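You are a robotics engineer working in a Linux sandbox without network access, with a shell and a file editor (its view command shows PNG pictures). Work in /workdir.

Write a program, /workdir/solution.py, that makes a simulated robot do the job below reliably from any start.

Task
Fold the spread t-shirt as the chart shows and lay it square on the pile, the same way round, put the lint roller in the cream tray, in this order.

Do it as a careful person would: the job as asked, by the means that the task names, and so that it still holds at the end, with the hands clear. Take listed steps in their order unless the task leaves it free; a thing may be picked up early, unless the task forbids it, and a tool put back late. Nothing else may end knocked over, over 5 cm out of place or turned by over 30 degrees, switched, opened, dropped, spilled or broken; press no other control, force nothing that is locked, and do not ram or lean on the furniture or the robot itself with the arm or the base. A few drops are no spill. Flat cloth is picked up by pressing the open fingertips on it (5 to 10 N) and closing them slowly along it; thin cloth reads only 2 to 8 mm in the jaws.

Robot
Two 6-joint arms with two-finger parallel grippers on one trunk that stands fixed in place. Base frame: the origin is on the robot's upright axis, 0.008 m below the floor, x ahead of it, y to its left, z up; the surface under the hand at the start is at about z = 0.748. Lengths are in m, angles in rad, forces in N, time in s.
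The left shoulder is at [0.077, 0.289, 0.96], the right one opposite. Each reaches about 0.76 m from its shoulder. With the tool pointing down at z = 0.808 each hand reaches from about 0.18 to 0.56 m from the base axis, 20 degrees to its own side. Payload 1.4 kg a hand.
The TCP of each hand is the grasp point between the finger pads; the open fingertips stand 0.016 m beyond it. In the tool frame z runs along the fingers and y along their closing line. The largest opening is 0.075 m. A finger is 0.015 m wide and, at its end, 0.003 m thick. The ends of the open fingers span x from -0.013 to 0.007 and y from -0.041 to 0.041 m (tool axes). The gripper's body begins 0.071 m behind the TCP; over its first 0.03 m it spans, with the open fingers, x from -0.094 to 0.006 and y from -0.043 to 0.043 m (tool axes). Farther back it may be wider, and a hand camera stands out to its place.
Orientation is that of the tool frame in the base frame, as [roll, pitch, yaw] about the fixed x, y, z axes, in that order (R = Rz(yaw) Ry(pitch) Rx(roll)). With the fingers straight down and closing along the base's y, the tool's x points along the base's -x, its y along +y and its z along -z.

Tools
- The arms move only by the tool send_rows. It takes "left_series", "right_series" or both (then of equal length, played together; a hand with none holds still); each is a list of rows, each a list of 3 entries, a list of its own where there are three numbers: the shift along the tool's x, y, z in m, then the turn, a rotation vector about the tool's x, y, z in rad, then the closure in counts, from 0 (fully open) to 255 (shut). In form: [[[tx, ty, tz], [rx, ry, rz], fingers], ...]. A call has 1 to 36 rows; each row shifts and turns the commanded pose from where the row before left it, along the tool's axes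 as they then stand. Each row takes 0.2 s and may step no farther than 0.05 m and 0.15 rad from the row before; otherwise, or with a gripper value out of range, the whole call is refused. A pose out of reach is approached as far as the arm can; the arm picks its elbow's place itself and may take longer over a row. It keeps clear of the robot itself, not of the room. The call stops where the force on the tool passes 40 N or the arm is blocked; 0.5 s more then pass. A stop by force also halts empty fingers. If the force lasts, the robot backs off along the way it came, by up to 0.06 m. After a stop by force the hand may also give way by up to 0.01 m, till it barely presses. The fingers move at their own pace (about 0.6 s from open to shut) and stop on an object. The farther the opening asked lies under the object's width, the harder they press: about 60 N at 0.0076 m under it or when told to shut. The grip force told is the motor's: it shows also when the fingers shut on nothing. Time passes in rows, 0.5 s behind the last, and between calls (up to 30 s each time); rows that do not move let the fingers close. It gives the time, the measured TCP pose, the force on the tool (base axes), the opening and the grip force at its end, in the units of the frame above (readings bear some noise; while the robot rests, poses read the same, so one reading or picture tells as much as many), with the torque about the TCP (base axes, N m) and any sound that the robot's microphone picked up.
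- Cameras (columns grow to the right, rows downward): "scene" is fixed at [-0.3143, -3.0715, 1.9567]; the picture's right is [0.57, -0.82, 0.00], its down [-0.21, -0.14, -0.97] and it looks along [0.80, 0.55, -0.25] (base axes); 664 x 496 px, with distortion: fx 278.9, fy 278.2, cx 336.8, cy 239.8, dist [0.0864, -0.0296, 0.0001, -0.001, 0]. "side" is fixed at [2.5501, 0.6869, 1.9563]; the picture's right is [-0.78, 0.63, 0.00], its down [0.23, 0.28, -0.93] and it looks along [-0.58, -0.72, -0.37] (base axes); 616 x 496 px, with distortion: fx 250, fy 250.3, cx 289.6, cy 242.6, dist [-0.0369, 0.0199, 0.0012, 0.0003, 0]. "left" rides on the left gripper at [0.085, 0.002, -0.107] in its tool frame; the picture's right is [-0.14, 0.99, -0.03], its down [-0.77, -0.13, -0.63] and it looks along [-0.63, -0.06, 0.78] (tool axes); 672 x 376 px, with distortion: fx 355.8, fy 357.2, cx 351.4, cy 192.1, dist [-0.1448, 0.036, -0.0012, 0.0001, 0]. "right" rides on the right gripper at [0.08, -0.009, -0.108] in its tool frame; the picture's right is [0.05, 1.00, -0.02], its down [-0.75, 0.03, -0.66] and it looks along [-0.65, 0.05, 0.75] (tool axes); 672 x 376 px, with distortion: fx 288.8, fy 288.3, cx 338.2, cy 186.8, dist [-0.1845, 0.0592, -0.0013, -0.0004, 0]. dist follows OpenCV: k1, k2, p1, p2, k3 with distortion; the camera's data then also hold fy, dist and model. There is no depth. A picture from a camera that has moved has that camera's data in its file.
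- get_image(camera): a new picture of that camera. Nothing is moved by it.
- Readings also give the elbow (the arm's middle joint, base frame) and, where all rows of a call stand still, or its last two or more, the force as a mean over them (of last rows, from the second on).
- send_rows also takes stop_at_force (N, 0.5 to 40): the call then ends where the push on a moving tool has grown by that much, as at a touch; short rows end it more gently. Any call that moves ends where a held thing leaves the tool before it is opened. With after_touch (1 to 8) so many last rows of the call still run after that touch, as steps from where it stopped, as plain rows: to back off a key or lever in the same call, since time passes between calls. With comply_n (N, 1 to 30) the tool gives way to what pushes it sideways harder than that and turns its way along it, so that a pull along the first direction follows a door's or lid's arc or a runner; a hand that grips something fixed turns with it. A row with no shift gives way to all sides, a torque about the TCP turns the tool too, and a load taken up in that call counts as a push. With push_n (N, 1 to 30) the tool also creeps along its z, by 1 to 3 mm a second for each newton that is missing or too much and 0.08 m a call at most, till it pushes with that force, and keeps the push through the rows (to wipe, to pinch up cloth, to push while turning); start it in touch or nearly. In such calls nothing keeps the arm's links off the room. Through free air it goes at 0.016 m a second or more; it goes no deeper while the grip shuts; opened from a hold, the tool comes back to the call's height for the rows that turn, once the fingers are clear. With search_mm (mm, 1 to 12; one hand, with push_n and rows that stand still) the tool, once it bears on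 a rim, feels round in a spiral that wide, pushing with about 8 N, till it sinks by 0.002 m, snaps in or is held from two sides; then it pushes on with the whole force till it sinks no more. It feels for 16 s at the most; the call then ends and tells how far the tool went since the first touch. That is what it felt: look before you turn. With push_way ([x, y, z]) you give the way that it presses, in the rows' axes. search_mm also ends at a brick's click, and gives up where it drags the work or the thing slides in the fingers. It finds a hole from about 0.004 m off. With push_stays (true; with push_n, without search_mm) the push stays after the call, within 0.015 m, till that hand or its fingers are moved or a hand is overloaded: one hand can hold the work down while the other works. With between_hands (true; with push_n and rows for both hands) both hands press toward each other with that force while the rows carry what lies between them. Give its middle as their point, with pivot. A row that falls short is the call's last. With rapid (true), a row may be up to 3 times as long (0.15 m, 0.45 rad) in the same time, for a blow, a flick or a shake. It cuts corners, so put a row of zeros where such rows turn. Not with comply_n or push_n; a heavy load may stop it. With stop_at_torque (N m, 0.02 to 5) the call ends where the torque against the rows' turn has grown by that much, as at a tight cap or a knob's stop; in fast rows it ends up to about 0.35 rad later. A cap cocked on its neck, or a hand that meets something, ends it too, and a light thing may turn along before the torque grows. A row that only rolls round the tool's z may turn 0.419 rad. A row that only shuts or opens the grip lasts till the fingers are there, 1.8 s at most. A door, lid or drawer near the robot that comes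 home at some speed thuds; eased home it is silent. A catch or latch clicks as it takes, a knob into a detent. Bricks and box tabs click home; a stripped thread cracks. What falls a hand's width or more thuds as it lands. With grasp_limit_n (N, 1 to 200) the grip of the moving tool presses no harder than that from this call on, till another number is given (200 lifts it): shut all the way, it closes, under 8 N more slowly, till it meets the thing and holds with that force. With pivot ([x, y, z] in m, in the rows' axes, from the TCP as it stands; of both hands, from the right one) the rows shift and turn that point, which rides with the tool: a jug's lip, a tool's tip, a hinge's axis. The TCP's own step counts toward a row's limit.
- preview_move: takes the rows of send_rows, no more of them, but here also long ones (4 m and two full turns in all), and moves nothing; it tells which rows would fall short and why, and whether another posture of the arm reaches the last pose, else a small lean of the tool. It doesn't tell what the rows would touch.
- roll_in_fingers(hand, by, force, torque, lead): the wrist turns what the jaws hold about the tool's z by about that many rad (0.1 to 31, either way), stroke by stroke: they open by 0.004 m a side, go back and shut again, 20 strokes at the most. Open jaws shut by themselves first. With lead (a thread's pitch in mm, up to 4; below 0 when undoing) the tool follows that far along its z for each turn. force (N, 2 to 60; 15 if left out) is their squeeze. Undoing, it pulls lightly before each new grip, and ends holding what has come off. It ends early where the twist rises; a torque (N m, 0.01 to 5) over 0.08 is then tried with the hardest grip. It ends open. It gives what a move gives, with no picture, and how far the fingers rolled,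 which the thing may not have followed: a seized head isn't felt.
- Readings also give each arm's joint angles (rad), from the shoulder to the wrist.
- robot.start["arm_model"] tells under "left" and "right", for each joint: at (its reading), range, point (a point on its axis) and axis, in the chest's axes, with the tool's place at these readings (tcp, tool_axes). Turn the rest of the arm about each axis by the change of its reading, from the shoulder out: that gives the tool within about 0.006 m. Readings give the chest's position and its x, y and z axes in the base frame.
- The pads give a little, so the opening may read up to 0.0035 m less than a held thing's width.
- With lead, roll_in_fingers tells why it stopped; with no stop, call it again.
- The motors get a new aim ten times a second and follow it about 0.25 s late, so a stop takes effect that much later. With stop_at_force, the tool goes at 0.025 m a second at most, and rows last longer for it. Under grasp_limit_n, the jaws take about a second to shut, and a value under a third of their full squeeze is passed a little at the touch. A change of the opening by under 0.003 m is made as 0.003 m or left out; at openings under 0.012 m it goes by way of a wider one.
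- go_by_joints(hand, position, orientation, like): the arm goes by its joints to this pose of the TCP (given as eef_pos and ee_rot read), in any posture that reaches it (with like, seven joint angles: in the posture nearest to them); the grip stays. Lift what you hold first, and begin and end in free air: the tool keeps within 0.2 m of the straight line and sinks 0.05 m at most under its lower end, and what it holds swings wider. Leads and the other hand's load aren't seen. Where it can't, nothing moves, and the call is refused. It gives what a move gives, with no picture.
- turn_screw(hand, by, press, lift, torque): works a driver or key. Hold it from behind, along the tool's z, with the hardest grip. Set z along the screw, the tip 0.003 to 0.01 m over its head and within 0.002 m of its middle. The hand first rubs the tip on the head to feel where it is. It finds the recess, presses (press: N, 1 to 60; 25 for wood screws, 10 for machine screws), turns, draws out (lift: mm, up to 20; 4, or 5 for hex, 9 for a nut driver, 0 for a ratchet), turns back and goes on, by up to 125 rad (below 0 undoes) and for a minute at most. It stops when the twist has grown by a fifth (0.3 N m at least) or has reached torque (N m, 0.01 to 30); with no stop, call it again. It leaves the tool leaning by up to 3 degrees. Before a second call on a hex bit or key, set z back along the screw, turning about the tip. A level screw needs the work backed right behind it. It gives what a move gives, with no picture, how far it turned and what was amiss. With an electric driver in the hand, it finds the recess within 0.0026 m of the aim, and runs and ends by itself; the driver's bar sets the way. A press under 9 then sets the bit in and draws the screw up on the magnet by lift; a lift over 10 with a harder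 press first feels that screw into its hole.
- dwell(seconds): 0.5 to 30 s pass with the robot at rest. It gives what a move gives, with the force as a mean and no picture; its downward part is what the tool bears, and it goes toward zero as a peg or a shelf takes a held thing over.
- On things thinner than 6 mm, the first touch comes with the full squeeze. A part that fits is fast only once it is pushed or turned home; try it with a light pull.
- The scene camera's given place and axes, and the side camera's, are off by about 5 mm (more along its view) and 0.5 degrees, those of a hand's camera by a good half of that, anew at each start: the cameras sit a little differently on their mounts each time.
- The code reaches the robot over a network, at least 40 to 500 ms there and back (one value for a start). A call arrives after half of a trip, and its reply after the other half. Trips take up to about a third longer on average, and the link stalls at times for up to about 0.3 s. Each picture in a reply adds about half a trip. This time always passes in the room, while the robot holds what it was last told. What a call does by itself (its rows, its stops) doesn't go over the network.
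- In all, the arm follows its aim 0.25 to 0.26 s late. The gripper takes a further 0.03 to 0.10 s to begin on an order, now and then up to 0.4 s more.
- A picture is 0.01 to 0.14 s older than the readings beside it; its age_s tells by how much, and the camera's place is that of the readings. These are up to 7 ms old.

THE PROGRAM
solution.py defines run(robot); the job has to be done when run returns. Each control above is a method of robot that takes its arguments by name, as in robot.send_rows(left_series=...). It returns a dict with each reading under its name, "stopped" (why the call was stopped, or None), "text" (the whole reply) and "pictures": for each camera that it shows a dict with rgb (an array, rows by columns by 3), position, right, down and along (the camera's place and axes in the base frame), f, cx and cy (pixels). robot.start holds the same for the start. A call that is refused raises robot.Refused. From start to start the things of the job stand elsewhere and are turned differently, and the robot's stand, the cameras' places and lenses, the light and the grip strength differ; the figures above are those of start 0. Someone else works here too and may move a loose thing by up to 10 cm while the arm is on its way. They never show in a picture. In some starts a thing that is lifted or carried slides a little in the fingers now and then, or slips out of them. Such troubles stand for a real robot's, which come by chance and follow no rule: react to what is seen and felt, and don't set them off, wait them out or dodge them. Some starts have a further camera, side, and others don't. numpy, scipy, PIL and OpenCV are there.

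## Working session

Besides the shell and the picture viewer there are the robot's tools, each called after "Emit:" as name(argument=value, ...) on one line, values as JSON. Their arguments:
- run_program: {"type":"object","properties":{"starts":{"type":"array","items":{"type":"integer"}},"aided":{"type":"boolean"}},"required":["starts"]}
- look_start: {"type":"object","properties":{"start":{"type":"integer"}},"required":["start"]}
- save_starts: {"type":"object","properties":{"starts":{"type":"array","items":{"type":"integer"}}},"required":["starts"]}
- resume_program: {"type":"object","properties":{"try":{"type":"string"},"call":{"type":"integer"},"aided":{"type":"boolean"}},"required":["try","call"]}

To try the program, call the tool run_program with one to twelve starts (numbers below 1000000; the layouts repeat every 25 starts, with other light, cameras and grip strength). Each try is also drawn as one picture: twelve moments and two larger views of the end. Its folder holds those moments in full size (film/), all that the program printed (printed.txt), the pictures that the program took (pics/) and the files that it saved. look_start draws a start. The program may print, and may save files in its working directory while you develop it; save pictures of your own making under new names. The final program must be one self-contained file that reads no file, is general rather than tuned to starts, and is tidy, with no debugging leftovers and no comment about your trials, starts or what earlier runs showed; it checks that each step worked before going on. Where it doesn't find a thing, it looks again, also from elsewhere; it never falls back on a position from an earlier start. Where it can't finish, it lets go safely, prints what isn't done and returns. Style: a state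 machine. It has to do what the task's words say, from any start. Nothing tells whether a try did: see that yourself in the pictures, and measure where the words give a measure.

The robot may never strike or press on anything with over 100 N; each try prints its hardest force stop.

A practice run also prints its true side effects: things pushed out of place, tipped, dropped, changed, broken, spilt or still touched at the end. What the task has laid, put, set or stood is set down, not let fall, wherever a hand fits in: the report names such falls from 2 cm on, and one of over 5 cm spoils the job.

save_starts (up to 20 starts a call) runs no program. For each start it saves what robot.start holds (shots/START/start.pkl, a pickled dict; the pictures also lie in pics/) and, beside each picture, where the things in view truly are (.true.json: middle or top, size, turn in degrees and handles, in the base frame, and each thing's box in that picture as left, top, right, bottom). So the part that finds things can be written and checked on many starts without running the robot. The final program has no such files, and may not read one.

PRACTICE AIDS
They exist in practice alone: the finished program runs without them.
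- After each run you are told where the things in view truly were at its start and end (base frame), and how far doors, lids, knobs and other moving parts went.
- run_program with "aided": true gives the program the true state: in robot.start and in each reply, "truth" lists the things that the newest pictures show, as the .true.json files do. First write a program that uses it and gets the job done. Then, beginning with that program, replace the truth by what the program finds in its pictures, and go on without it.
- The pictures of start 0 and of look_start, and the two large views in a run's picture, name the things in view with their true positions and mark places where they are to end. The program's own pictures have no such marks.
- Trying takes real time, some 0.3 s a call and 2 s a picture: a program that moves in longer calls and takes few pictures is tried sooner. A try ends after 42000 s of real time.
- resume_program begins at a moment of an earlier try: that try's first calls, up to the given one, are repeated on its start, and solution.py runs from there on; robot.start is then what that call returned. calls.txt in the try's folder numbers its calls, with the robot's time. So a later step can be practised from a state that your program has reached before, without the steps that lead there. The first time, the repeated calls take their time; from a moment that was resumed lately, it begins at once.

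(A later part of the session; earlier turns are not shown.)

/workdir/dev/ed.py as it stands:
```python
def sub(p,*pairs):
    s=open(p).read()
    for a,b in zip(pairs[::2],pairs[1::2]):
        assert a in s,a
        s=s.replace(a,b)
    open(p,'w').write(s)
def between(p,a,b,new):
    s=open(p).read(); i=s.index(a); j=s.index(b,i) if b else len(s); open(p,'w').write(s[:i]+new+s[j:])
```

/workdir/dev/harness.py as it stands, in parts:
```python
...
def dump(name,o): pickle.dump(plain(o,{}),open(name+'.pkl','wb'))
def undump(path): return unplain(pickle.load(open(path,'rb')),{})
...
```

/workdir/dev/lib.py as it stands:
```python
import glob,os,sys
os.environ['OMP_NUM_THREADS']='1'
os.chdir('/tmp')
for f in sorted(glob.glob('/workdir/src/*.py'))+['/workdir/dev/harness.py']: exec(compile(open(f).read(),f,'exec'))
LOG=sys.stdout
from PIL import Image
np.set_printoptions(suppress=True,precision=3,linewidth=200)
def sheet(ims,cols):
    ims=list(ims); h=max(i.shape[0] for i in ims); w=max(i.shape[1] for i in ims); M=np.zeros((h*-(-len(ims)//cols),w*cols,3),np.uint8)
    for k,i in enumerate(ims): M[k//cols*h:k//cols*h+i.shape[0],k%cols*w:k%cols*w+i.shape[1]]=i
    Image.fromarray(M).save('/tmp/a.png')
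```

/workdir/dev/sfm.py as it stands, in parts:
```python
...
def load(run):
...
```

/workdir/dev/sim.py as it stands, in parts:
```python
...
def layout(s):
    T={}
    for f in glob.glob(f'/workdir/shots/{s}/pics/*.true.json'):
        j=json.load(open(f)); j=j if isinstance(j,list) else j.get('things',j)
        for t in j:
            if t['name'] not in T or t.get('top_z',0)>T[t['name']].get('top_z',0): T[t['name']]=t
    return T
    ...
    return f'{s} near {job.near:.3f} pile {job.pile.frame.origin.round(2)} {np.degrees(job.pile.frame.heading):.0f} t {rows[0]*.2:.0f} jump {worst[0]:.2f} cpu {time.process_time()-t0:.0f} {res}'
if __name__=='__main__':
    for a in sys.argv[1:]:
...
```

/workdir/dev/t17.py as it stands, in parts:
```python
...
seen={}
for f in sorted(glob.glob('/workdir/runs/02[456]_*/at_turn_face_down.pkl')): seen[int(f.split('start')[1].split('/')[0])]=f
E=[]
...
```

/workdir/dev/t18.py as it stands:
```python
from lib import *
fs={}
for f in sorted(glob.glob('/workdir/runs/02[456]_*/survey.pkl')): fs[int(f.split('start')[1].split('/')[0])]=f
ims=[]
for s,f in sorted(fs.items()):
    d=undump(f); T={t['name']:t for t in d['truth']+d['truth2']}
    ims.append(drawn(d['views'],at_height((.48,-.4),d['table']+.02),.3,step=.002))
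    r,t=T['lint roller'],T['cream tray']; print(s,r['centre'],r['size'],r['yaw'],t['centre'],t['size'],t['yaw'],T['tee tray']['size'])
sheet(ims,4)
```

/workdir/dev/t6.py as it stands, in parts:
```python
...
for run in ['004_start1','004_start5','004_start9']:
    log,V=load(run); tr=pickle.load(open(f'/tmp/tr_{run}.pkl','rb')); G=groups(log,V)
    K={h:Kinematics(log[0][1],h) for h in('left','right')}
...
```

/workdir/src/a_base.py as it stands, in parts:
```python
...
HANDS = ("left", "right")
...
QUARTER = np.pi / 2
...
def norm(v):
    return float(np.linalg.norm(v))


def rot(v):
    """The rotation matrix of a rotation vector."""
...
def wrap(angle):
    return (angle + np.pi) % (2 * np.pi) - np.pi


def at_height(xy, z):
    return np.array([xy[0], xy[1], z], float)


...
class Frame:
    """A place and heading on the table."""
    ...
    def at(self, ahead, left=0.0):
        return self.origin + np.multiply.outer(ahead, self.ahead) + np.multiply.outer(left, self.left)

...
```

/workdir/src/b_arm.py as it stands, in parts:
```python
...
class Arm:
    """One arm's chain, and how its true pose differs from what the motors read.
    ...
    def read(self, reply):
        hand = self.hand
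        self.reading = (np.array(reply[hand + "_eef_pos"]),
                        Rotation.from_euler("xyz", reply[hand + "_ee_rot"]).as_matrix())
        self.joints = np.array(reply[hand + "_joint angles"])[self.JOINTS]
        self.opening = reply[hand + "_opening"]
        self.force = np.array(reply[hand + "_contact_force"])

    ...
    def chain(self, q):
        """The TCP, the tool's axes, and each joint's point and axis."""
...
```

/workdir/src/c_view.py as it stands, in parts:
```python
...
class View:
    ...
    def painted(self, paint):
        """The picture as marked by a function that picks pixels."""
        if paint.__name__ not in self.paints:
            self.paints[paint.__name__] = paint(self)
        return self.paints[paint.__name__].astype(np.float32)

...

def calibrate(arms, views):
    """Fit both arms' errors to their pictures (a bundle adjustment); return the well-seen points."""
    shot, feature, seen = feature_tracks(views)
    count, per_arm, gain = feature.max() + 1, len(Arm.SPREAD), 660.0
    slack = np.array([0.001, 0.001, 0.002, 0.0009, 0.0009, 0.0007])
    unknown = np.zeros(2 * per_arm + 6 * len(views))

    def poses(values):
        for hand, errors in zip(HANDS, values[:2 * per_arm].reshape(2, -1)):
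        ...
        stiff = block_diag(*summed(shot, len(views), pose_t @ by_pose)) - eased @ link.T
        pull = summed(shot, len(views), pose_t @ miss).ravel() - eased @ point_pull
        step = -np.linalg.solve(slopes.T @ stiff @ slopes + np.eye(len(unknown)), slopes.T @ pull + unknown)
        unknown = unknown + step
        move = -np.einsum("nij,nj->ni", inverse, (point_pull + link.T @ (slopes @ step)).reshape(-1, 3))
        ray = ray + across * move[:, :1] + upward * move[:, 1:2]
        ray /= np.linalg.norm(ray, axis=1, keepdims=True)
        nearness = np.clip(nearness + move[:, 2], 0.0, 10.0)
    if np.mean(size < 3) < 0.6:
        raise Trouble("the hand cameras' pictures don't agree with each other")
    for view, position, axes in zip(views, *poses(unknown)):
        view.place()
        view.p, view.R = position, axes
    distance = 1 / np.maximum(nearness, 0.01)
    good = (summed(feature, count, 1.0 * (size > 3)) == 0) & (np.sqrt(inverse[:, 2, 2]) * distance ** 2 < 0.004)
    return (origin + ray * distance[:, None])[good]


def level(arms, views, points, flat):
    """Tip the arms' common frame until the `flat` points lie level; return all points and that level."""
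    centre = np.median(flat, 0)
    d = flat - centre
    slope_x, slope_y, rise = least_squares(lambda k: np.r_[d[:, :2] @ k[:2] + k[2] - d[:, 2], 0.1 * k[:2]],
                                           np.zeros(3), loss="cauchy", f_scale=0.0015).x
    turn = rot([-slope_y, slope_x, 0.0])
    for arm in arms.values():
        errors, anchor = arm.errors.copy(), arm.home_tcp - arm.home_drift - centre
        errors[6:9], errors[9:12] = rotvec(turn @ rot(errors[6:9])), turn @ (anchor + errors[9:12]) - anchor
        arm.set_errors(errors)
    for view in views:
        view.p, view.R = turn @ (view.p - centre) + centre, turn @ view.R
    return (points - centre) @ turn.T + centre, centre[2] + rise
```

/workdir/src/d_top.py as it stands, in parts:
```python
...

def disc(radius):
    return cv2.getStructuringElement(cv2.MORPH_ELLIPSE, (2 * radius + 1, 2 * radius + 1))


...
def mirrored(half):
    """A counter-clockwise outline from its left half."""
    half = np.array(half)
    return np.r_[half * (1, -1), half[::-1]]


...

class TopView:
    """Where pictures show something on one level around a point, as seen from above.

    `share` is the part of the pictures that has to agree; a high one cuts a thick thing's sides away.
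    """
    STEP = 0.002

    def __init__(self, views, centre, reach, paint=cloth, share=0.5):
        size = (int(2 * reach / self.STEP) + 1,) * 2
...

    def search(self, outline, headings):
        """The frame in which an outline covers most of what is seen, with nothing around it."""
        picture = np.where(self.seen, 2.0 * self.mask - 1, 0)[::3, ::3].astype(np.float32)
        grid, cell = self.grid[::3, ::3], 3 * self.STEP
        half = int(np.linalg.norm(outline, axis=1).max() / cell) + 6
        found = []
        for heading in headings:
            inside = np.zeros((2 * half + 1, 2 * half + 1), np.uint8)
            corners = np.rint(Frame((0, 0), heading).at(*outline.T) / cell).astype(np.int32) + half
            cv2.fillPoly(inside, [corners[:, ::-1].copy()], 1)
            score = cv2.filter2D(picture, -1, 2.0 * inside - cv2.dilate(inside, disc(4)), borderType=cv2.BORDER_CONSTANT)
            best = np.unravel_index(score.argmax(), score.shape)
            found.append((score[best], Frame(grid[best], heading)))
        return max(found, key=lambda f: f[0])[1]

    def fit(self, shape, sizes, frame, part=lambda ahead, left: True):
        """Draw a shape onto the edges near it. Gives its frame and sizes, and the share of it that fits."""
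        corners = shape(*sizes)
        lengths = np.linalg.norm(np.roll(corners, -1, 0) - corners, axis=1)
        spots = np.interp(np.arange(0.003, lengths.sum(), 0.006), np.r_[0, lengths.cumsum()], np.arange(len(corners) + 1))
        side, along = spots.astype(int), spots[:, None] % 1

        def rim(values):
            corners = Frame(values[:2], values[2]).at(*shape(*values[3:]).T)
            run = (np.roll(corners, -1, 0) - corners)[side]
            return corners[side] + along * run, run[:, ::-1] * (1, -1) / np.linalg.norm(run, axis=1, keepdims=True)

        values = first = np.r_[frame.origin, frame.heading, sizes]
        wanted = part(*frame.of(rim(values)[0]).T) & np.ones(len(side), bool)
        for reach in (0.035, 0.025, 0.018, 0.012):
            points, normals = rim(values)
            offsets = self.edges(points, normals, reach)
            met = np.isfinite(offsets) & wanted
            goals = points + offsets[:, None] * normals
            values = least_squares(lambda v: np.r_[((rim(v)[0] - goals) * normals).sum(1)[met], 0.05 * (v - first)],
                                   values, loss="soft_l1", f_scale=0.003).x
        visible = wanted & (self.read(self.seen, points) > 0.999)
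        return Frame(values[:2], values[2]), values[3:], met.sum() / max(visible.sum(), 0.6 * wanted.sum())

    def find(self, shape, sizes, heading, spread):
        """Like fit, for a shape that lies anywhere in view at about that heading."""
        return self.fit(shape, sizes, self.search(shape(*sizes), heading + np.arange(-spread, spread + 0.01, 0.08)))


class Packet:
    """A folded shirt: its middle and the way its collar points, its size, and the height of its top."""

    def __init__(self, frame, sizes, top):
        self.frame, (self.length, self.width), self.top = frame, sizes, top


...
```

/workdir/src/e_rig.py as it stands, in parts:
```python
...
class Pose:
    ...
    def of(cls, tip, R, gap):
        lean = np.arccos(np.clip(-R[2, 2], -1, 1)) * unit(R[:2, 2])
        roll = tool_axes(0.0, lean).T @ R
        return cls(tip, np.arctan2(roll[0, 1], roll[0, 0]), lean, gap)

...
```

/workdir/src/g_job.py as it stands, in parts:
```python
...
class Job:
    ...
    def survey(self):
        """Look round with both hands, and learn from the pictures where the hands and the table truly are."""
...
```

View /tmp/a.png

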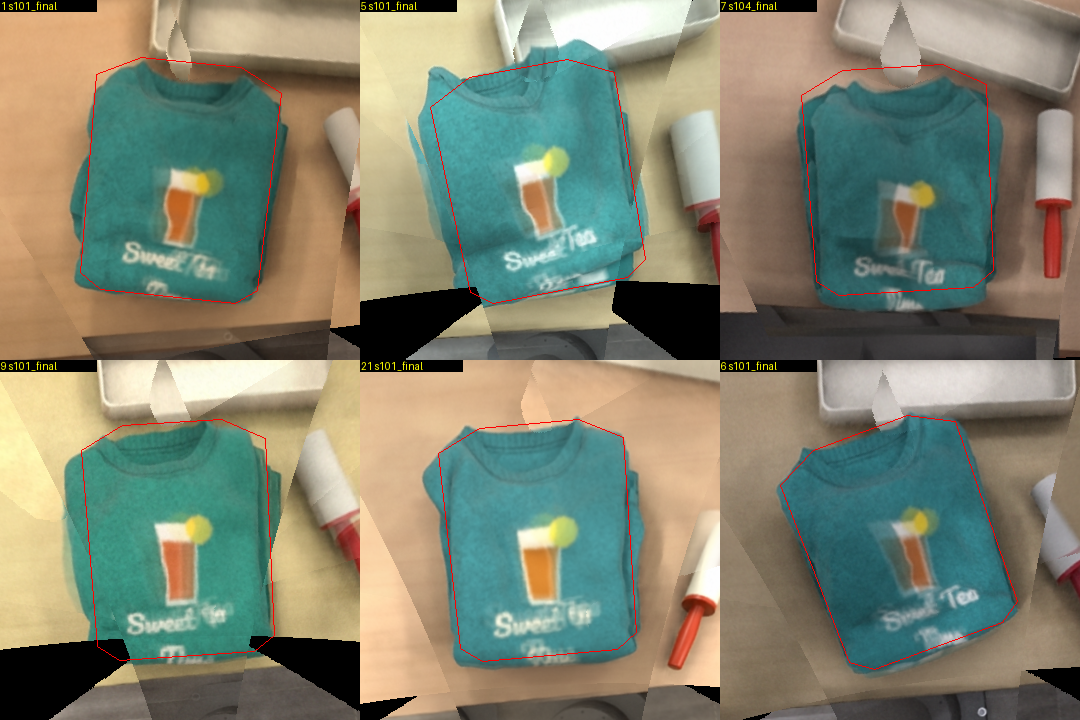

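```bash
cd /workdir/dev && python3 - <<'E'
from sim import *
import collections
c=collections.Counter()
for s in range(25):
    T=layout(s); c.update(T.keys())
    r=T.get('lint roller'); t=T.get('tee tray'); p=T['folded teal t-shirt']; ch=T.get('folding chart')
    print(s,r and (r['centre'][:2],r['yaw']),t and (t['top'][:2],t['yaw']),p['centre'][:2],ch and (ch['centre'][:2],ch['yaw']))
print(c)
d=undump('/workdir/runs/026_start9/survey.pkl'); print([t['name'] for t in d['truth']+d['truth2']])
print(sorted(os.listdir('/workdir/shots'),key=int))
E
```

```text
0 ([0.413, -0.414], -117.0) ([0.588, -0.28], -91.0) [0.389, -0.241] None
1 ([0.457, -0.43], -65.0) ([0.639, -0.344], -94.0) [0.457, -0.232] None
2 ([0.42, -0.466], -54.0) ([0.62, -0.314], -76.0) [0.408, -0.232] None
3 ([0.441, -0.471], -119.0) ([0.592, -0.354], -105.0) [0.395, -0.242] ([0.775, -0.324], -93.0)
4 ([0.335, -0.498], -141.0) ([0.548, -0.38], -94.0) [0.38, -0.229] None
5 ([0.351, -0.447], -79.0) ([0.564, -0.332], -77.0) [0.357, -0.245] None
6 ([0.361, -0.44], -58.0) ([0.562, -0.299], -87.0) [0.363, -0.248] ([0.727, -0.33], -86.0)
7 ([0.306, -0.452], -91.0) ([0.497, -0.365], -107.0) [0.315, -0.295] ([0.721, -0.283], -94.0)
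8 ([0.353, -0.529], -93.0) ([0.529, -0.357], -91.0) [0.341, -0.313] None
9 ([0.365, -0.348], -66.0) ([0.541, -0.202], -84.0) [0.335, -0.158] ([0.736, -0.218], -77.0)
10 ([0.358, -0.396], -115.0) ([0.603, -0.259], -71.0) [0.394, -0.17] None
11 ([0.394, -0.411], -90.0) ([0.614, -0.345], -101.0) [0.448, -0.208] None
12 ([0.442, -0.466], -83.0) ([0.608, -0.383], -83.0) [0.409, -0.207] None
13 ([0.356, -0.397], -59.0) ([0.518, -0.239], -86.0) [0.33, -0.189] ([0.731, -0.186], -91.0)
14 ([0.315, -0.514], -108.0) ([0.531, -0.429], -101.0) [0.327, -0.335] None
15 ([0.334, -0.424], -77.0) ([0.517, -0.263], -87.0) [0.313, -0.245] ([0.725, -0.288], -85.0)
16 ([0.469, -0.405], -86.0) ([0.629, -0.272], -82.0) [0.439, -0.199] None
17 ([0.461, -0.47], -80.0) ([0.643, -0.339], -84.0) [0.438, -0.182] None
18 ([0.43, -0.363], -110.0) ([0.638, -0.268], -84.0) [0.451, -0.153] None
19 ([0.403, -0.402], -68.0) ([0.6, -0.289], -104.0) [0.395, -0.22] ([0.8, -0.3], -98.0)
20 ([0.434, -0.417], -96.0) ([0.619, -0.265], -71.0) [0.397, -0.181] None
21 ([0.386, -0.342], -112.0) ([0.443, -0.468], 8.0) [0.432, -0.163] ([0.746, -0.259], -100.0)
22 ([0.406, -0.419], -109.0) ([0.596, -0.268], -83.0) [0.402, -0.195] ([0.766, -0.219], -87.0)
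23 ([0.303, -0.471], -56.0) ([0.503, -0.319], -107.0) [0.325, -0.228] ([0.727, -0.327], -81.0)
24 ([0.343, -0.492], -79.0) ([0.561, -0.39], -99.0) [0.371, -0.254] None
Counter({'teal t-shirt': 25, 'lint roller': 25, 'tee tray': 25, 'folded teal t-shirt': 25, 'cream tray': 21, 'folding chart': 10, 'small pepper jelly jar': 4, 'small fig jam jar': 4, 'small chow chow jar': 1})
['teal t-shirt', 'lint roller', 'tee tray', 'small pepper jelly jar', 'small fig jam jar', 'folded teal t-shirt', 'folded teal t-shirt', 'folded teal t-shirt', 'small chow chow jar', 'teal t-shirt', 'lint roller', 'tee tray', 'folded teal t-shirt', 'folded teal t-shirt', 'folded teal t-shirt']
['0', '1', '2', '3', '4', '5', '6', '7', '8', '9', '10', '11', '12', '13', '14', '15', '16', '17', '18', '19', '20', '21', '22', '23', '24']
```

```bash
cd /workdir/dev && sed -i '/r,t=T/d' t18.py && python3 t18.py
```

```text
(no output)
```

View /tmp/a.png

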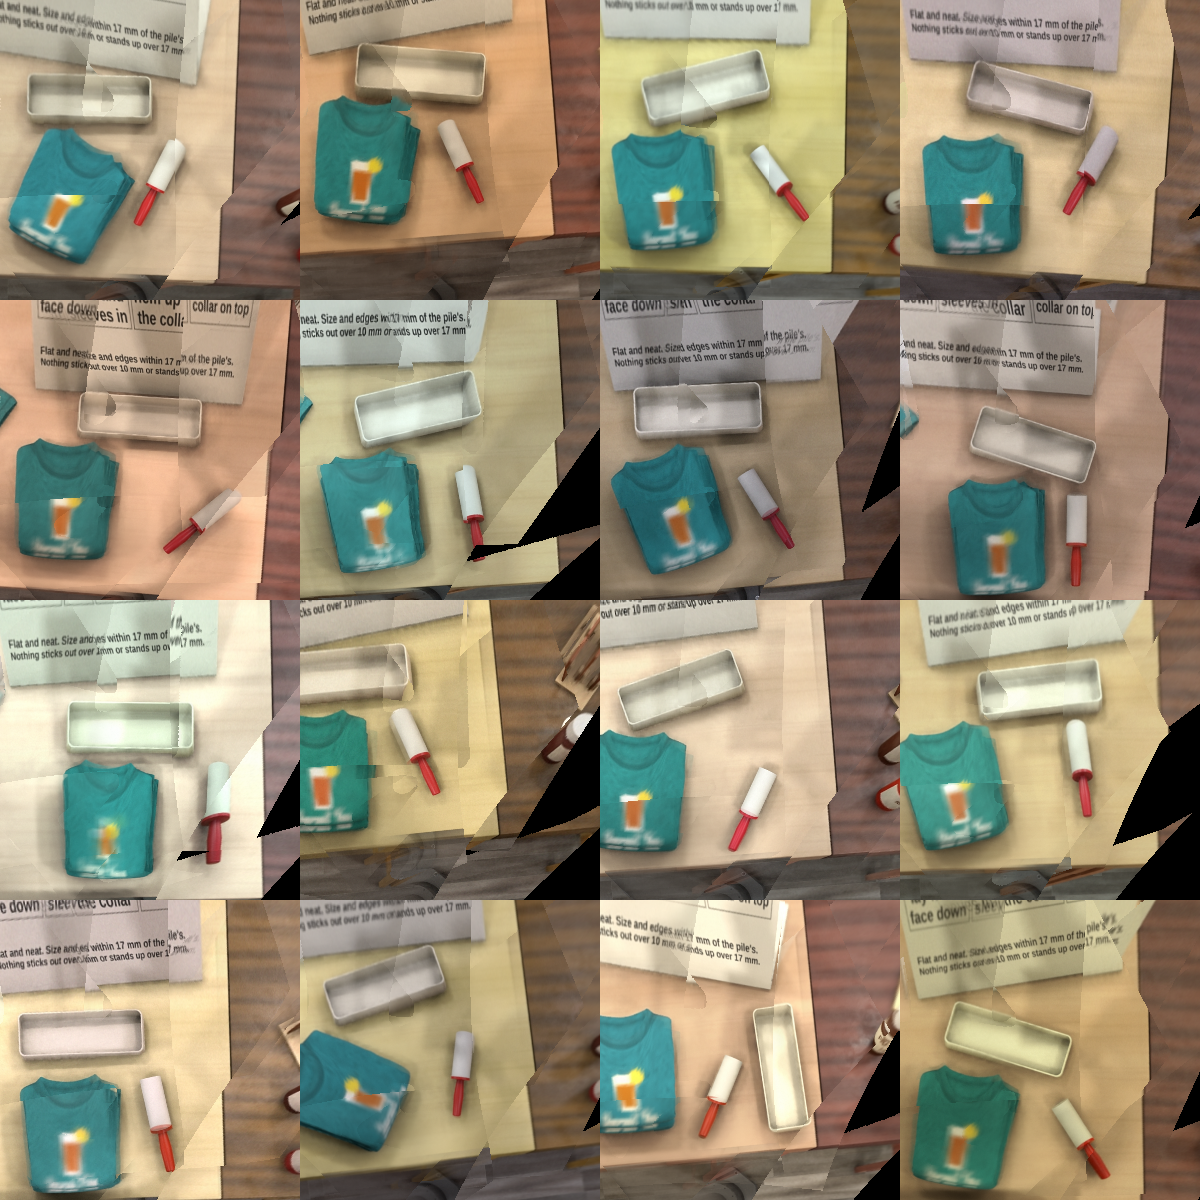

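```bash
cd /workdir/dev && cat > t19.py <<'E'
from lib import *
fs={}
for f in sorted(glob.glob('/workdir/runs/02[456]_*/extra.pkl')): fs[int(f.split('start')[1].split('/')[0])]=f
def ridge(view):
    grey = np.log(cv2.GaussianBlur(view.rgb.mean(2, dtype=np.float32), (0, 0), 0.9) + 20)
    return cv2.morphologyEx(grey, cv2.MORPH_TOPHAT, disc(4)) > 0.05
def scarlet(view):
    red, green, blue = cv2.split(cv2.GaussianBlur(view.rgb.astype(np.float32), (0, 0), 0.8))
    return (red > 1.9 * green + 5) & (red > 1.6 * blue) & (view.painted(folded) == 0)
ims=[]
for s,f in sorted(fs.items())[:12]:
    d=undump(f); V=d['views']; c=(.48,-.4)
    a=TopView(V,at_height(c,d['table']+.03),.3,ridge); b=TopView(V,at_height(c,d['table']+.014),.3,scarlet)
    ims.append((np.dstack([np.maximum(a.votes,b.votes),a.votes,a.votes*.7+.3*~a.seen])*255).astype(np.uint8)[::-1,::-1])
print(sorted(fs))
sheet(ims,4)
E
python3 t19.py
```

```text
[0, 1, 2, 3, 4, 5, 6, 7, 8, 9, 10, 12, 15, 20, 21, 23]
```

View /tmp/a.png

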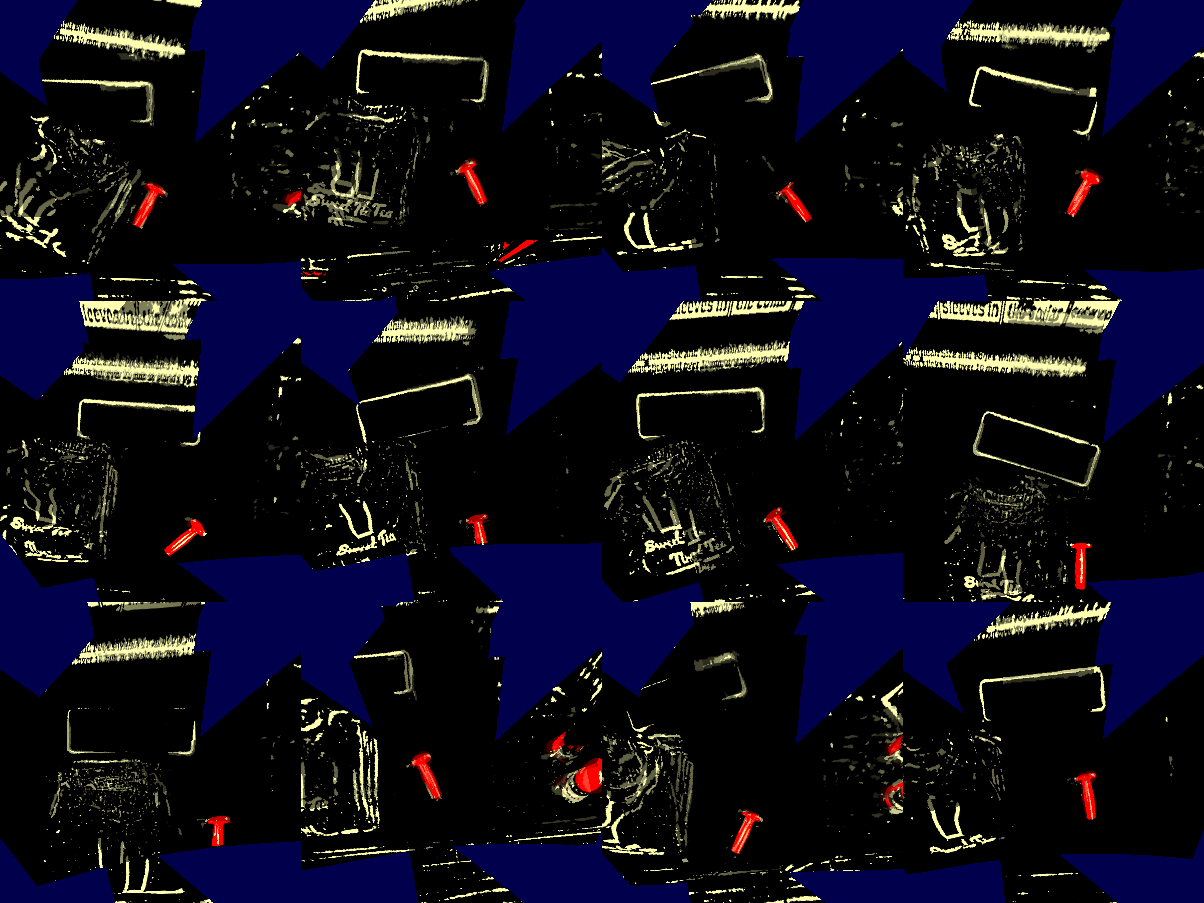

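```bash
cd /workdir/dev && python3 - <<'E'
from ed import *
p='/workdir/src/d_top.py'
sub(p,'''def disc(radius):''','''def scarlet(view):
    """The pixels of the lint roller's red handle."""
    red, green, blue = cv2.split(cv2.GaussianBlur(view.rgb.astype(np.float32), (0, 0), 0.8))
    plain = (red > 1.8 * green + 5) & (red > 1.55 * blue) & (view.painted(cloth) == 0)
    return cv2.morphologyEx(plain.astype(np.uint8), cv2.MORPH_CLOSE, disc(3))


def ridge(view):
    """The pixels of thin bright lines, such as the tray's rim."""
    grey = np.log(cv2.GaussianBlur(view.rgb.mean(2, dtype=np.float32), (0, 0), 0.9) + 20)
    return (cv2.morphologyEx(grey, cv2.MORPH_TOPHAT, disc(4)) > 0.035) & (view.painted(cloth) == 0)


def disc(radius):''',
'''class TopView:''','''def handle_outline(scale=1.0):
    """The lint roller's handle, about the middle of the flange between it and the roll."""
    return scale * mirrored([(-0.084, 0.008), (-0.04, 0.0105), (-0.005, 0.009), (-0.004, 0.02), (0.004, 0.02)])


def tray_outline(length, width):
    """The tray's rim, about its middle."""
    return mirrored([(-length / 2, width / 2 - 0.007), (0.007 - length / 2, width / 2),
                     (length / 2 - 0.007, width / 2), (length / 2, width / 2 - 0.007)])


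class TopView:''')
between(p,'    def search(self','    def fit(self','''    def search(self, outline, headings):
        """The frame in which an outline covers most of what is seen, with nothing around it."""
        picture, grid, cell = self.evidence()[::3, ::3].astype(np.float32), self.grid[::3, ::3], 3 * self.STEP
        half = int(np.linalg.norm(outline, axis=1).max() / cell) + 6
        found = []
        for heading in headings:
            inside = np.zeros((2 * half + 1, 2 * half + 1), np.uint8)
            corners = np.rint(Frame((0, 0), heading).at(*outline.T) / cell).astype(np.int32) + half
            cv2.fillPoly(inside, [corners[:, ::-1].copy()], 1)
            score = cv2.filter2D(picture, -1, self.stencil(inside), borderType=cv2.BORDER_CONSTANT)
            best = np.unravel_index(score.argmax(), score.shape)
            found.append((score[best], Frame(grid[best], heading)))
        return max(found, key=lambda f: f[0])[1]

    def evidence(self):
        return np.where(self.seen, 2.0 * self.mask - 1, 0)

    def stencil(self, inside):
        return 2.0 * inside - cv2.dilate(inside, disc(4))

''')
sub(p,'''class Packet:''','''class RimView(TopView):
    """A top view in which a thing shows as a line round a plain inside."""

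    def evidence(self):
        return cv2.dilate(self.seen * self.value, disc(2))

    def stencil(self, inside):
        line, core = inside - cv2.erode(inside, disc(1)), cv2.erode(inside, disc(3))
        return line / line.sum() - core / core.sum()


class Packet:''')
open(p,'a').write('''
def find_roller(views, table, near, reach):
    """The middle of the lint roller, and the way from its handle to its roll."""
    frame, (scale,), share = TopView(views, at_height(near, table + 0.016), reach, scarlet).find(handle_outline, [1.0], 0.0, np.pi)
    return frame, scale, share


def find_tray(views, table, near, reach):
    """The middle of the tray, and the way along it."""
    top = RimView(views, at_height(near, table + 0.031), reach, ridge, 0.3)
    return top.find(tray_outline, (0.248, 0.087), QUARTER, QUARTER)

''')
E
cat > t20.py <<'E'
from lib import *
from multiprocessing import Pool
def one(f):
    out=f.split('/')[3]; ims=[]
    try: S=undump(f.replace('extra','survey')); X=undump(f)
    except Exception as e: return out+' none',[]
    for d in (S,X):
        T={t['name']:t for t in S['truth']+d['truth']}; V=[v for v in d['views'] if v.arm.hand=='right']
        F,sc,q=find_roller(V,d['table'],(.42,-.4),.3); r=T['lint roller']
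        G=Frame(r['centre'],np.radians(r['yaw']+90))
        out+=f" | R {np.round(1e3*G.of(F.origin)).astype(int)} {np.degrees(wrap(F.heading-G.heading)):.0f} {sc/r['size'][1]*.18:.2f} {q:.2f}"
        F,sz,q=find_tray(V,d['table'],(.5,-.35),.35); r=T['tee tray']; G=Frame(r['top'],np.radians(r['yaw']))
        out+=f" T {np.round(1e3*(F.origin-G.origin)).astype(int)} {np.degrees(wrap(2*(F.heading-G.heading))/2):.0f} {np.round(1e3*(sz-r['size'])).astype(int)} {q:.2f}"
    return out,ims
if __name__=='__main__':
    for o,_ in Pool(2).map(one,sorted(glob.glob('/workdir/runs/02[456]_*/extra.pkl'))): print(o.replace('[ ','[').replace('  ',' '))
E
python3 t20.py
```

```text
024_start0 | R [-9 -2] 0 1.00 1.00 T [174 55] -11 [18 36] 0.76 | R [-10 -1] 1 1.00 1.00 T [156 -73] -8 [-1 50] 0.80
024_start1 | R [-9 5] -0 1.03 1.00 T [-7 4] -0 [10 5] 0.79 | R [-7 5] 0 1.04 1.00 T [-8 4] 0 [10 7] 0.69
024_start10 | R [-6 -5] -0 1.00 1.00 T [-3 -3] -0 [8 14] 0.51 | R [-5 -4] 1 1.00 1.00 T [-304 -241] -10 [13 22] 0.44
024_start12 | R [-9 2] -0 1.01 1.00 T [177 97] -4 [39 28] 0.46 | R [-10  3] 1 1.01 1.00 T [-12  4] 0 [11 9] 0.71
024_start15 | R [-10  4] 0 1.00 1.00 T [-5 -2] -1 [7 10] 0.84 | R [-9 3] -0 1.02 1.00 T [204 -95] 3 [-20 54] 0.83
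024_start20 | R [-10 -5] 0 0.99 1.00 T [163 59] -13 [24 33] 0.53 | R [-9 -4] 0 1.01 0.98 T [85 -31] -6 [12 37] 0.68
024_start21 | R [-10  4] 0 1.00 1.00 T [-3 5] 1 [8 6] 1.00 | R [-10  4] -0 0.99 1.00 T [-4 6] 0 [7 7] 1.00
024_start23 | R [-10  6] -0 1.00 1.00 T [-6 1] 1 [7 5] 1.00 | R [-10  4] -3 1.01 1.00 T [-8 2] 1 [6 6] 1.00
024_start3 | R [-10 -10] -1 1.03 1.00 T [167 103] 11 [-1 37] 0.69 | R [-10 -9] 1 1.02 1.00 T [165 -36] 13 [1 49] 0.77
024_start5 | R [-9 -1] 1 1.02 1.00 T [-6 -1] -0 [5 7] 0.85 | R [-20  2] 125 1.02 0.45 T [-4 -4] -0 [12 7] 0.90
024_start7 | R [-15 -2] 0 1.00 1.00 T [-9 -2] -0 [8 7] 1.00 | R [-14 -4] -0 1.03 1.00 T [-10 -1] -0 [8 7] 1.00
024_start9 | R [-14 -5] -1 1.01 1.00 T [87 -18] 2 [25 42] 0.75 | R [-17 -5] -1 0.97 1.00 T [-8 -12] -1 [6 7] 0.75
025_start1 | R [-9 5] -0 1.02 1.00 T [-7 3] -0 [10 4] 0.81 | R [-8 5] 0 1.04 1.00 T [-8 3] 0 [10 7] 0.72
025_start10 | R [-6 -4] 0 0.99 1.00 T [-3 -3] 0 [8 12] 0.61 | R [-4 -4] 0 1.00 1.00 T [-6 -4] 2 [3 8] 0.62
025_start12 | R [-10  3] 0 1.01 1.00 T [166 104] 0 [12 39] 0.70 | R [-11  4] 1 1.01 1.00 T [81 13] -1 [3 44] 0.85
025_start15 | R [-11  4] 0 0.99 1.00 T [193 -58] 2 [30 40] 0.64 | R [-10  2] -1 1.01 1.00 T [202 -93] 1 [-23 51] 0.78
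025_start2 | R [-15 13] 5 0.99 0.95 T [-19  2] -0 [9 6] 0.71 | R [-14 10] 1 0.99 0.98 T [-21 -2] 1 [-2 9] 0.73
025_start21 | R [-10  4] -0 1.01 0.98 T [-2 4] 1 [8 7] 1.00 | R [-9 4] 0 1.00 1.00 T [-2 5] 1 [7 7] 1.00
025_start4 | R [-8 -3] 1 1.01 1.00 T [130 -55] 3 [23 45] 0.75 | R [-6 -4] -0 1.02 1.00 T [141  4] 1 [-11 53] 0.77
025_start5 | R [-9 0] 1 1.02 1.00 T [188 124] -12 [21 34] 0.68 | R [-9 -3] -1 1.01 1.00 T [-6 -4] -1 [11 8] 0.76
025_start7 | R [-15 -1] 0 1.00 1.00 T [-10 -1] -0 [8 6] 1.00 | R [-14 -3] -0 1.03 1.00 T [-11  0] 0 [8 7] 1.00
025_start9 | R [-13 -5] -0 1.00 1.00 T [84 -21] 2 [28 40] 0.76 | R [-16 -4] -2 0.97 1.00 T [201 -162] 9 [10 28] 0.69
026_start1 | R [-9 5] -0 1.02 1.00 T [-9 3] -0 [10 5] 0.81 | R [-9 5] 0 1.03 1.00 T [-11  3] -0 [9 6] 0.72
026_start10 | R [-5 -4] -0 1.00 1.00 T [-1 -2] -0 [7 16] 0.55 | R [-4 -4] 0 1.01 1.00 T [-7 -5] 2 [2 10] 0.61
026_start12 | R [-9 3] 1 1.02 1.00 T [167 96] 1 [28 41] 0.69 | R [-11  3] 1 1.01 1.00 T [-14  5] -0 [10 10] 0.69
026_start15 | R [-11  4] 0 0.99 1.00 T [192 -58] 1 [31 39] 0.64 | R [-10  2] -1 1.02 1.00 T [203 -126] 3 [-20 47] 0.67
026_start20 | R [-11 -5] 0 1.00 1.00 T [163 70] -13 [11 34] 0.58 | R [-10 -4] 0 1.00 1.00 T [87 -35] -7 [2 40] 0.71
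026_start21 | R [-11  5] 0 1.00 1.00 T [305 306] 70 [44 35] 0.72 | R [-10  5] 1 1.00 1.00 T [-4 7] 0 [7 7] 1.00
026_start23 | R [-11  6] 1 1.01 0.98 T [-6 1] 1 [7 5] 0.97 | R [-10  4] -2 1.01 1.00 T [-8 2] 1 [6 6] 1.00
026_start5 | R [-8 2] 2 1.01 1.00 T [-5 0] -0 [6 8] 0.81 | R [-7 -1] 2 1.01 0.96 T [-3 -4] -0 [11 7] 0.79
026_start6 | R [-9 4] 1 1.01 1.00 T [-5 2] 0 [9 5] 0.93 | R [-7 3] 1 1.01 1.00 T [146 -60] 1 [-1 26] 0.74
026_start7 | R [-16 -1] 1 1.00 1.00 T [-11 -2] -0 [7 6] 0.99 | R [-15 -3] -1 1.02 1.00 T [-12 -1] -0 [7 6] 1.00
026_start8 | R [-8 -6] 1 1.04 0.98 T [-5 -5] 0 [10 6] 0.83 | R [-22 -14] -128 1.13 0.43 T [201 -15] 5 [-42 42] 0.85
026_start9 | R [-7 2] 1 1.00 1.00 T [82 -17] 4 [5 59] 0.79 | R [-6 2] -2 1.00 1.00 T [-11 -5] -0 [4 5] 0.81
```

```bash
cd /workdir/dev && python3 - <<'E'
from ed import *
p='/workdir/src/d_top.py'
sub(p,'''    return (cv2.morphologyEx(grey, cv2.MORPH_TOPHAT, disc(4)) > 0.035) & (view.painted(cloth) == 0)
''','''    lettering = cv2.dilate(cv2.morphologyEx(grey, cv2.MORPH_BLACKHAT, disc(3)), disc(7)) > 0.3
    return (cv2.morphologyEx(grey, cv2.MORPH_TOPHAT, disc(4)) > 0.035) & ~lettering & (view.painted(cloth) == 0)
''','''        line, core = inside - cv2.erode(inside, disc(1)), cv2.erode(inside, disc(3))
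        return line / line.sum() - core / core.sum()''','''        line = inside - cv2.erode(inside, disc(1))
        beside = cv2.erode(inside, disc(3)) + cv2.dilate(inside, disc(5)) - cv2.dilate(inside, disc(2))
        return line / line.sum() - 1.5 * beside / beside.sum()''','a line round a plain inside','a line with nothing beside it')
sub('t20.py','''out+=f" | R {np.round(1e3*G.of(F.origin)).astype(int)} {np.degrees(wrap(F.heading-G.heading)):.0f} {sc/r['size'][1]*.18:.2f} {q:.2f}"''','pass','F,sc,q=find_roller(V,d[\'table\'],(.42,-.4),.3); ','')
E
python3 t20.py | sed 's/_start/ /'
```

```text
024 0 T [-7 -1] -1 [10 5] 0.84 T [-10 -2] -0 [4 6] 0.67
024 1 T [-7 4] -0 [10 4] 0.79 T [-9 4] 0 [10 7] 0.64
024 10 T [-3 -3] -0 [8 15] 0.50 T [-7 -6] 0 [2 7] 0.49
024 12 T [-10  4] -0 [9 8] 0.75 T [-12  4] 0 [11 9] 0.71
024 15 T [-5 -2] -1 [7 10] 0.84 T [-9 -4] -0 [0 5] 0.53
024 20 T [-13 -5] -2 [8 10] 0.68 T [-14 -6] -0 [2 6] 0.65
024 21 T [-3 5] 1 [8 6] 0.98 T [-4 6] 0 [7 7] 1.00
024 23 T [-6 1] 1 [7 5] 1.00 T [-8 2] 1 [6 6] 1.00
024 3 T [-11 -7] 1 [10 6] 0.83 T [-13 -6] 2 [12 8] 0.67
024 5 T [-6 -1] -0 [5 7] 0.85 T [-5 -4] -0 [12 7] 0.89
024 7 T [-9 -2] -0 [8 7] 1.00 T [-10 -1] -0 [8 7] 1.00
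024 9 T [-9 -10] -0 [8 5] 0.76 T [-9 -12] 0 [6 6] 0.77
025 1 T [-7 3] -0 [10 4] 0.81 T [-9 3] 0 [10 7] 0.67
025 10 T [-3 -3] 0 [8 11] 0.59 T [-6 -5] 2 [3 8] 0.60
025 12 T [-12  5] -1 [9 7] 0.76 T [-15  4] -0 [8 10] 0.70
025 15 T [-5 -2] -1 [7 9] 0.85 T [-9 -3] -1 [1 4] 0.60
025 2 T [-19  2] -0 [9 6] 0.72 T [-21 -2] 1 [-2 9] 0.73
025 21 T [-1 5] 1 [8 6] 0.99 T [-2 5] 0 [8 7] 1.00
025 4 T [-8 0] 0 [11 2] 0.94 T [-11  3] 0 [6 5] 0.67
025 5 T [-8 0] -0 [5 7] 0.81 T [-6 -4] -1 [10 7] 0.75
025 7 T [-10 -1] -0 [8 6] 1.00 T [-11  0] 0 [8 7] 1.00
025 9 T [-10 -11] -1 [9 4] 0.78 T [-10 -13] -0 [3 5] 0.75
026 1 T [-9 3] 0 [10 4] 0.81 T [-21  5] 2 [8 26] 0.71
026 10 T [-1 -2] -0 [7 16] 0.55 T [-7 -5] 2 [2 10] 0.61
026 12 T [-11  4] -0 [10 7] 0.77 T [-14  5] -0 [10 10] 0.69
026 15 T [-6 -2] -1 [7 9] 0.80 T [-10 -4] -1 [0 4] 0.60
026 20 T [-12 -5] -2 [9 9] 0.69 T [-14 -4] -1 [7 7] 0.72
026 21 T [-3 5] 1 [7 6] 0.99 T [-4 7] 0 [7 7] 1.00
026 23 T [-6 1] 1 [7 5] 0.97 T [-8 2] 1 [6 6] 1.00
026 5 T [-5 0] -0 [6 8] 0.81 T [-3 -4] -0 [11 7] 0.79
026 6 T [-5 2] -0 [8 5] 0.92 T [-6 2] -0 [6 6] 0.77
026 7 T [-11 -2] -0 [7 6] 0.99 T [-12 -1] -0 [7 6] 1.00
026 8 T [-5 -5] 0 [10 6] 0.83 T [-6 -4] 1 [11 5] 0.56
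026 9 T [-15 -2] 0 [12 10] 0.74 T [-11 -5] -0 [4 5] 0.81
```

```bash
cd /workdir/dev && cat > t21.py <<'E'
from lib import *
seen={}
for f in sorted(glob.glob('/workdir/runs/02[456]_*/at_turn_face_down.pkl')): seen[int(f.split('start')[1].split('/')[0])]=f
for s,f in sorted(seen.items()):
    d=undump(f); S=pickle.load(open(f.replace('at_turn_face_down','survey'),'rb')); T={t['name']:t for t in S['truth']}
    A=d['rig'].arms; o=f"{s} table {1e3*(d['job'].table-T['tee tray']['top'][2]+.004):.1f}"
    for h in HANDS:
        e=A[h].errors; o+=f" | {h[0]} q{np.round(1e3*e[:6]).astype(int).tolist()} drift{np.round(1e3*A[h].home_drift).astype(int).tolist()} sh{np.round(1e3*e[9:12]).astype(int).tolist()} cam{np.round(1e3*e[15:18]).astype(int).tolist()}"
    print(o.replace(', ',' '))
a=A['left']; print(a.points,a.axes,a.home_tcp,a.home)
E
python3 t21.py
```

```text
0 table -4.2 | l q[1 0 0 -27 26 17] drift[8 -1 -2] sh[-6 -5 -6] cam[-2 1 -1] | r q[1 -1 11 -32 -6 6] drift[4 4 -3] sh[-5 3 -10] cam[-1 3 0]
1 table -3.0 | l q[4 0 -3 -30 26 18] drift[8 -4 -1] sh[-4 -4 -4] cam[2 3 0] | r q[4 1 2 -2 34 9] drift[1 -4 -1] sh[-3 3 -4] cam[4 2 -3]
2 table 3.2 | l q[-2 5 10 66 31 -7] drift[-9 17 -2] sh[3 1 -1] cam[-1 2 -2] | r q[1 -5 0 74 -3 -12] drift[-17 -5 5] sh[-6 -4 -7] cam[-1 0 0]
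3 table -1.6 | l q[-3 3 7 60 -9 -74] drift[-11 15 0] sh[0 5 -7] cam[-3 -1 1] | r q[0 3 -1 3 14 -11] drift[0 -3 -1] sh[-7 -5 -2] cam[-1 2 -1]
4 table -0.0 | l q[0 2 -6 -14 12 53] drift[5 -4 0] sh[-4 -4 0] cam[2 0 -4] | r q[-2 0 1 20 -3 40] drift[-3 6 0] sh[0 4 -4] cam[-1 0 -1]
5 table -1.7 | l q[2 0 1 -36 1 -20] drift[5 -6 -1] sh[-3 -7 -3] cam[-2 2 -3] | r q[1 -2 7 -138 38 7] drift[32 2 -5] sh[-2 5 -3] cam[-4 5 0]
6 table 0.3 | l q[-6 -1 6 -15 -22 8] drift[0 -3 -1] sh[-4 0 -1] cam[-3 3 -3] | r q[-6 -9 13 43 -29 -49] drift[-14 -1 2] sh[-2 1 -2] cam[3 1 -3]
7 table 1.8 | l q[-3 4 9 36 -13 52] drift[-8 5 -2] sh[-1 6 -2] cam[-4 0 1] | r q[-2 -2 9 78 27 -51] drift[-20 -10 3] sh[-7 -5 -4] cam[-2 3 0]
8 table 2.2 | l q[4 -4 3 55 29 62] drift[-7 10 2] sh[2 5 2] cam[-2 -1 -3] | r q[5 -10 -2 -82 28 44] drift[20 0 -1] sh[-3 -4 -1] cam[-3 0 -1]
9 table 0.3 | l q[1 -10 3 48 14 -14] drift[-10 9 4] sh[3 5 -5] cam[1 0 2] | r q[4 -10 -3 -75 23 23] drift[14 -12 2] sh[-4 -10 -6] cam[2 2 -4]
10 table 0.7 | l q[-4 -2 5 36 -2 -43] drift[-8 8 1] sh[-1 1 1] cam[-1 1 -3] | r q[-4 -6 3 -49 -36 -30] drift[9 7 0] sh[0 0 0] cam[-1 1 0]
12 table -1.2 | l q[-2 3 8 16 4 5] drift[-3 5 -2] sh[-4 3 -5] cam[-3 2 -2] | r q[-2 3 3 -30 -18 -18] drift[6 -4 -3] sh[-5 -4 -7] cam[-1 0 0]
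15 table -0.1 | l q[-2 5 -3 -14 -44 80] drift[-1 -11 0] sh[-3 -2 -2] cam[2 0 -1] | r q[-3 3 -4 26 17 -29] drift[-5 -5 1] sh[-2 0 -3] cam[1 -1 2]
20 table 1.4 | l q[-7 -3 9 52 -12 13] drift[-11 9 1] sh[0 6 -2] cam[-3 4 2] | r q[-7 1 1 35 -25 29] drift[-8 -1 2] sh[-2 -6 0] cam[1 5 -2]
21 table -0.2 | l q[2 -4 3 -64 42 78] drift[15 -10 -2] sh[-4 -5 -2] cam[1 2 0] | r q[1 -5 2 -1 -13 7] drift[-1 3 1] sh[-1 6 -2] cam[-5 2 4]
23 table 1.6 | l q[-3 -4 2 14 -32 4] drift[-6 -1 2] sh[-2 4 -1] cam[-1 1 -1] | r q[-3 -8 -3 116 20 10] drift[-25 -10 9] sh[-3 -3 -2] cam[-1 -1 -2]
[[0.06  0.3   0.919]
 [0.074 0.286 0.96 ]
 [0.128 0.235 1.214]
 [0.31  0.062 1.235]
 [0.338 0.034 1.161]
 [0.309 0.061 1.126]] [[ 0.     0.    -1.   ]
 [ 0.69   0.724  0.   ]
 [ 0.69   0.724  0.   ]
 [ 0.69   0.724  0.   ]
 [ 0.724 -0.69   0.003]
 [ 0.006  0.011  1.   ]] [0.265 0.06  0.995] [0.761 0.283 1.442 1.414 1.559 0.759]
```

```bash
cd /workdir/dev && cat > t22.py <<'E'
from lib import *
import lib,inspect
from multiprocessing import Pool
src=open('/workdir/src/c_view.py').read(); src=src[src.index('def calibrate'):src.index('def level')]
exec(src.replace("    if np.mean(size < 3)","    global COST; COST=((unknown[:2*per_arm]**2).sum(),(unknown[2*per_arm:]**2).sum(),np.median(size),unknown[2*per_arm:].reshape(-1,6)*slack)\n    if np.mean(size < 3)"),vars(lib))
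ft=feature_tracks
def true_chain(self,q):
    p, R, points, axes = self.chain(q)
    centres = np.array([points[0], points[1:3].mean(0), points[2:4].mean(0), points[4], points[5], p + R @ [-0.035, 0.0, -0.09]])
    weights = 9.8 * np.array([0.0, 1.2, 1.0, 0.45, 0.4, 0.6])[:, None]
    levers = np.cumsum((weights * centres)[::-1], 0)[::-1] - np.cumsum(weights[::-1], 0)[::-1] * points
    load = axes[:, 1] * levers[:, 0] - axes[:, 0] * levers[:, 1]
    q=q + self.SAG * load + self.PLAY * np.tanh(load / 0.1); e=self.errors
    p, R, points, axes = self.chain(q + e[:6])
    if V=='A': comp=self.home_drift
    if V=='N': comp=0
    if V=='B': comp=p-self.chain(q+e[:6]*(1,1,1,0,0,0))[0]
    if V=='B4': comp=p-self.chain(q+e[:6]*(1,1,1,0,1,1))[0]
    if V=='C': comp=rot(self.axes[0]*(q[0]-self.home[0]))@(self.chain(self.home+e[:6]*(0,0,0,1,1,1))[0]-self.home_tcp)
    if V=='D': h=self.home*(0.3,1,1,1,1,0.3); comp=self.chain(h+e[:6])[0]-self.chain(h)[0]
    turn = rot(e[6:9]); shift = self.home_tcp - turn @ self.home_tcp + e[9:12] - comp
    return turn @ p + shift, turn @ R, points @ turn.T + shift, axes @ turn.T
Arm.true_chain=true_chain
def one(f):
    global V
    d=undump(f); views=d['views']; arms={v.arm.hand:v.arm for v in views}; c='/tmp/tr_'+f.split('/')[3]+'.pkl'
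    if not os.path.exists(c): pickle.dump(ft(views),open(c,'wb'))
    lib.feature_tracks=lambda v:pickle.load(open(c,'rb')); o=f.split('/')[3]
    for V in sys.argv[1:]:
        calibrate(arms,views); C=lib.COST; o+=f" | {V} {C[0]:.0f}+{C[1]:.0f} {[int(1e3*arms[h].errors[3]) for h in HANDS]}"
    return o
if __name__=='__main__':
    for o in Pool(2).map(one,[f'/workdir/runs/026_start{s}/survey.pkl' for s in (5,23,8,7,9,21,1,12)]): print(o)
E
time python3 t22.py A N B B4 C D
```

```text
multiprocessing.pool.RemoteTraceback: 
"""
Traceback (most recent call last):
  File "/workdir/dev/t22.py", line 30, in one
    calibrate(arms,views); C=lib.COST; o+=f" | {V} {C[0]:.0f}+{C[1]:.0f} {[int(1e3*arms[h].errors[3]) for h in HANDS]}"
                             ^^^^^^^^
AttributeError: module 'lib' has no attribute 'COST'
"""

The above exception was the direct cause of the following exception:

Traceback (most recent call last):
  File "/workdir/dev/t22.py", line 33, in <module>
    for o in Pool(2).map(one,[f'/workdir/runs/026_start{s}/survey.pkl' for s in (5,23,8,7,9,21,1,12)]): print(o)
             ~~~~~~~~~~~^^^^^^^^^^^^^^^^^^^^^^^^^^^^^^^^^^^^^^^^^^^^^^^^^^^^^^^^^^^^^^^^^^^^^^^^^^^^^^
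AttributeError: module 'lib' has no attribute 'COST'

real	0m23.108s
user	0m42.235s
sys	0m1.898s
```

```bash
cd /workdir/dev && sed -i 's/        calibrate(arms,views)/        lib.calibrate(arms,views)/' t22.py && time python3 t22.py A N B B4 C D
```

```text
026_start5 | A 24+60 [-35, -138] | N 36+61 [-37, -136] | B 95+341 [-12, -49] | B4 91+316 [-12, -48] | C 38+122 [-30, -122] | D 21+60 [-35, -138]
026_start23 | A 15+34 [13, 113] | N 21+35 [17, 110] | B 50+221 [-1, 42] | B4 51+176 [1, 42] | C 22+106 [9, 89] | D 14+34 [14, 113]
026_start8 | A 30+28 [54, -82] | N 51+30 [55, -82] | B 95+207 [22, -28] | B4 90+162 [18, -29] | C 46+89 [42, -65] | D 28+28 [54, -81]
026_start7 | A 32+34 [35, 76] | N 29+35 [37, 74] | B 60+125 [13, 21] | B4 61+108 [13, 20] | C 41+82 [31, 53] | D 28+34 [36, 76]
026_start9 | A 23+24 [47, -73] | N 37+25 [45, -71] | B 40+90 [16, -38] | B4 38+90 [15, -39] | C 19+48 [34, -68] | D 15+23 [47, -74]
026_start21 | A 32+32 [-64, 0] | N 36+32 [-63, -2] | B 40+117 [-28, 0] | B4 42+81 [-27, 0] | C 31+68 [-48, -6] | D 28+32 [-64, 0]
026_start1 | A 17+29 [-31, -1] | N 18+30 [-31, -1] | B 15+73 [-20, -1] | B4 20+37 [-17, -1] | C 16+41 [-29, -4] | D 16+29 [-31, -1]
026_start12 | A 8+31 [13, -28] | N 9+31 [13, -29] | B 13+49 [7, -8] | B4 13+43 [8, -8] | C 10+37 [13, -22] | D 7+31 [13, -28]
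real	0m33.330s
user	1m5.016s
sys	0m0.182s
```

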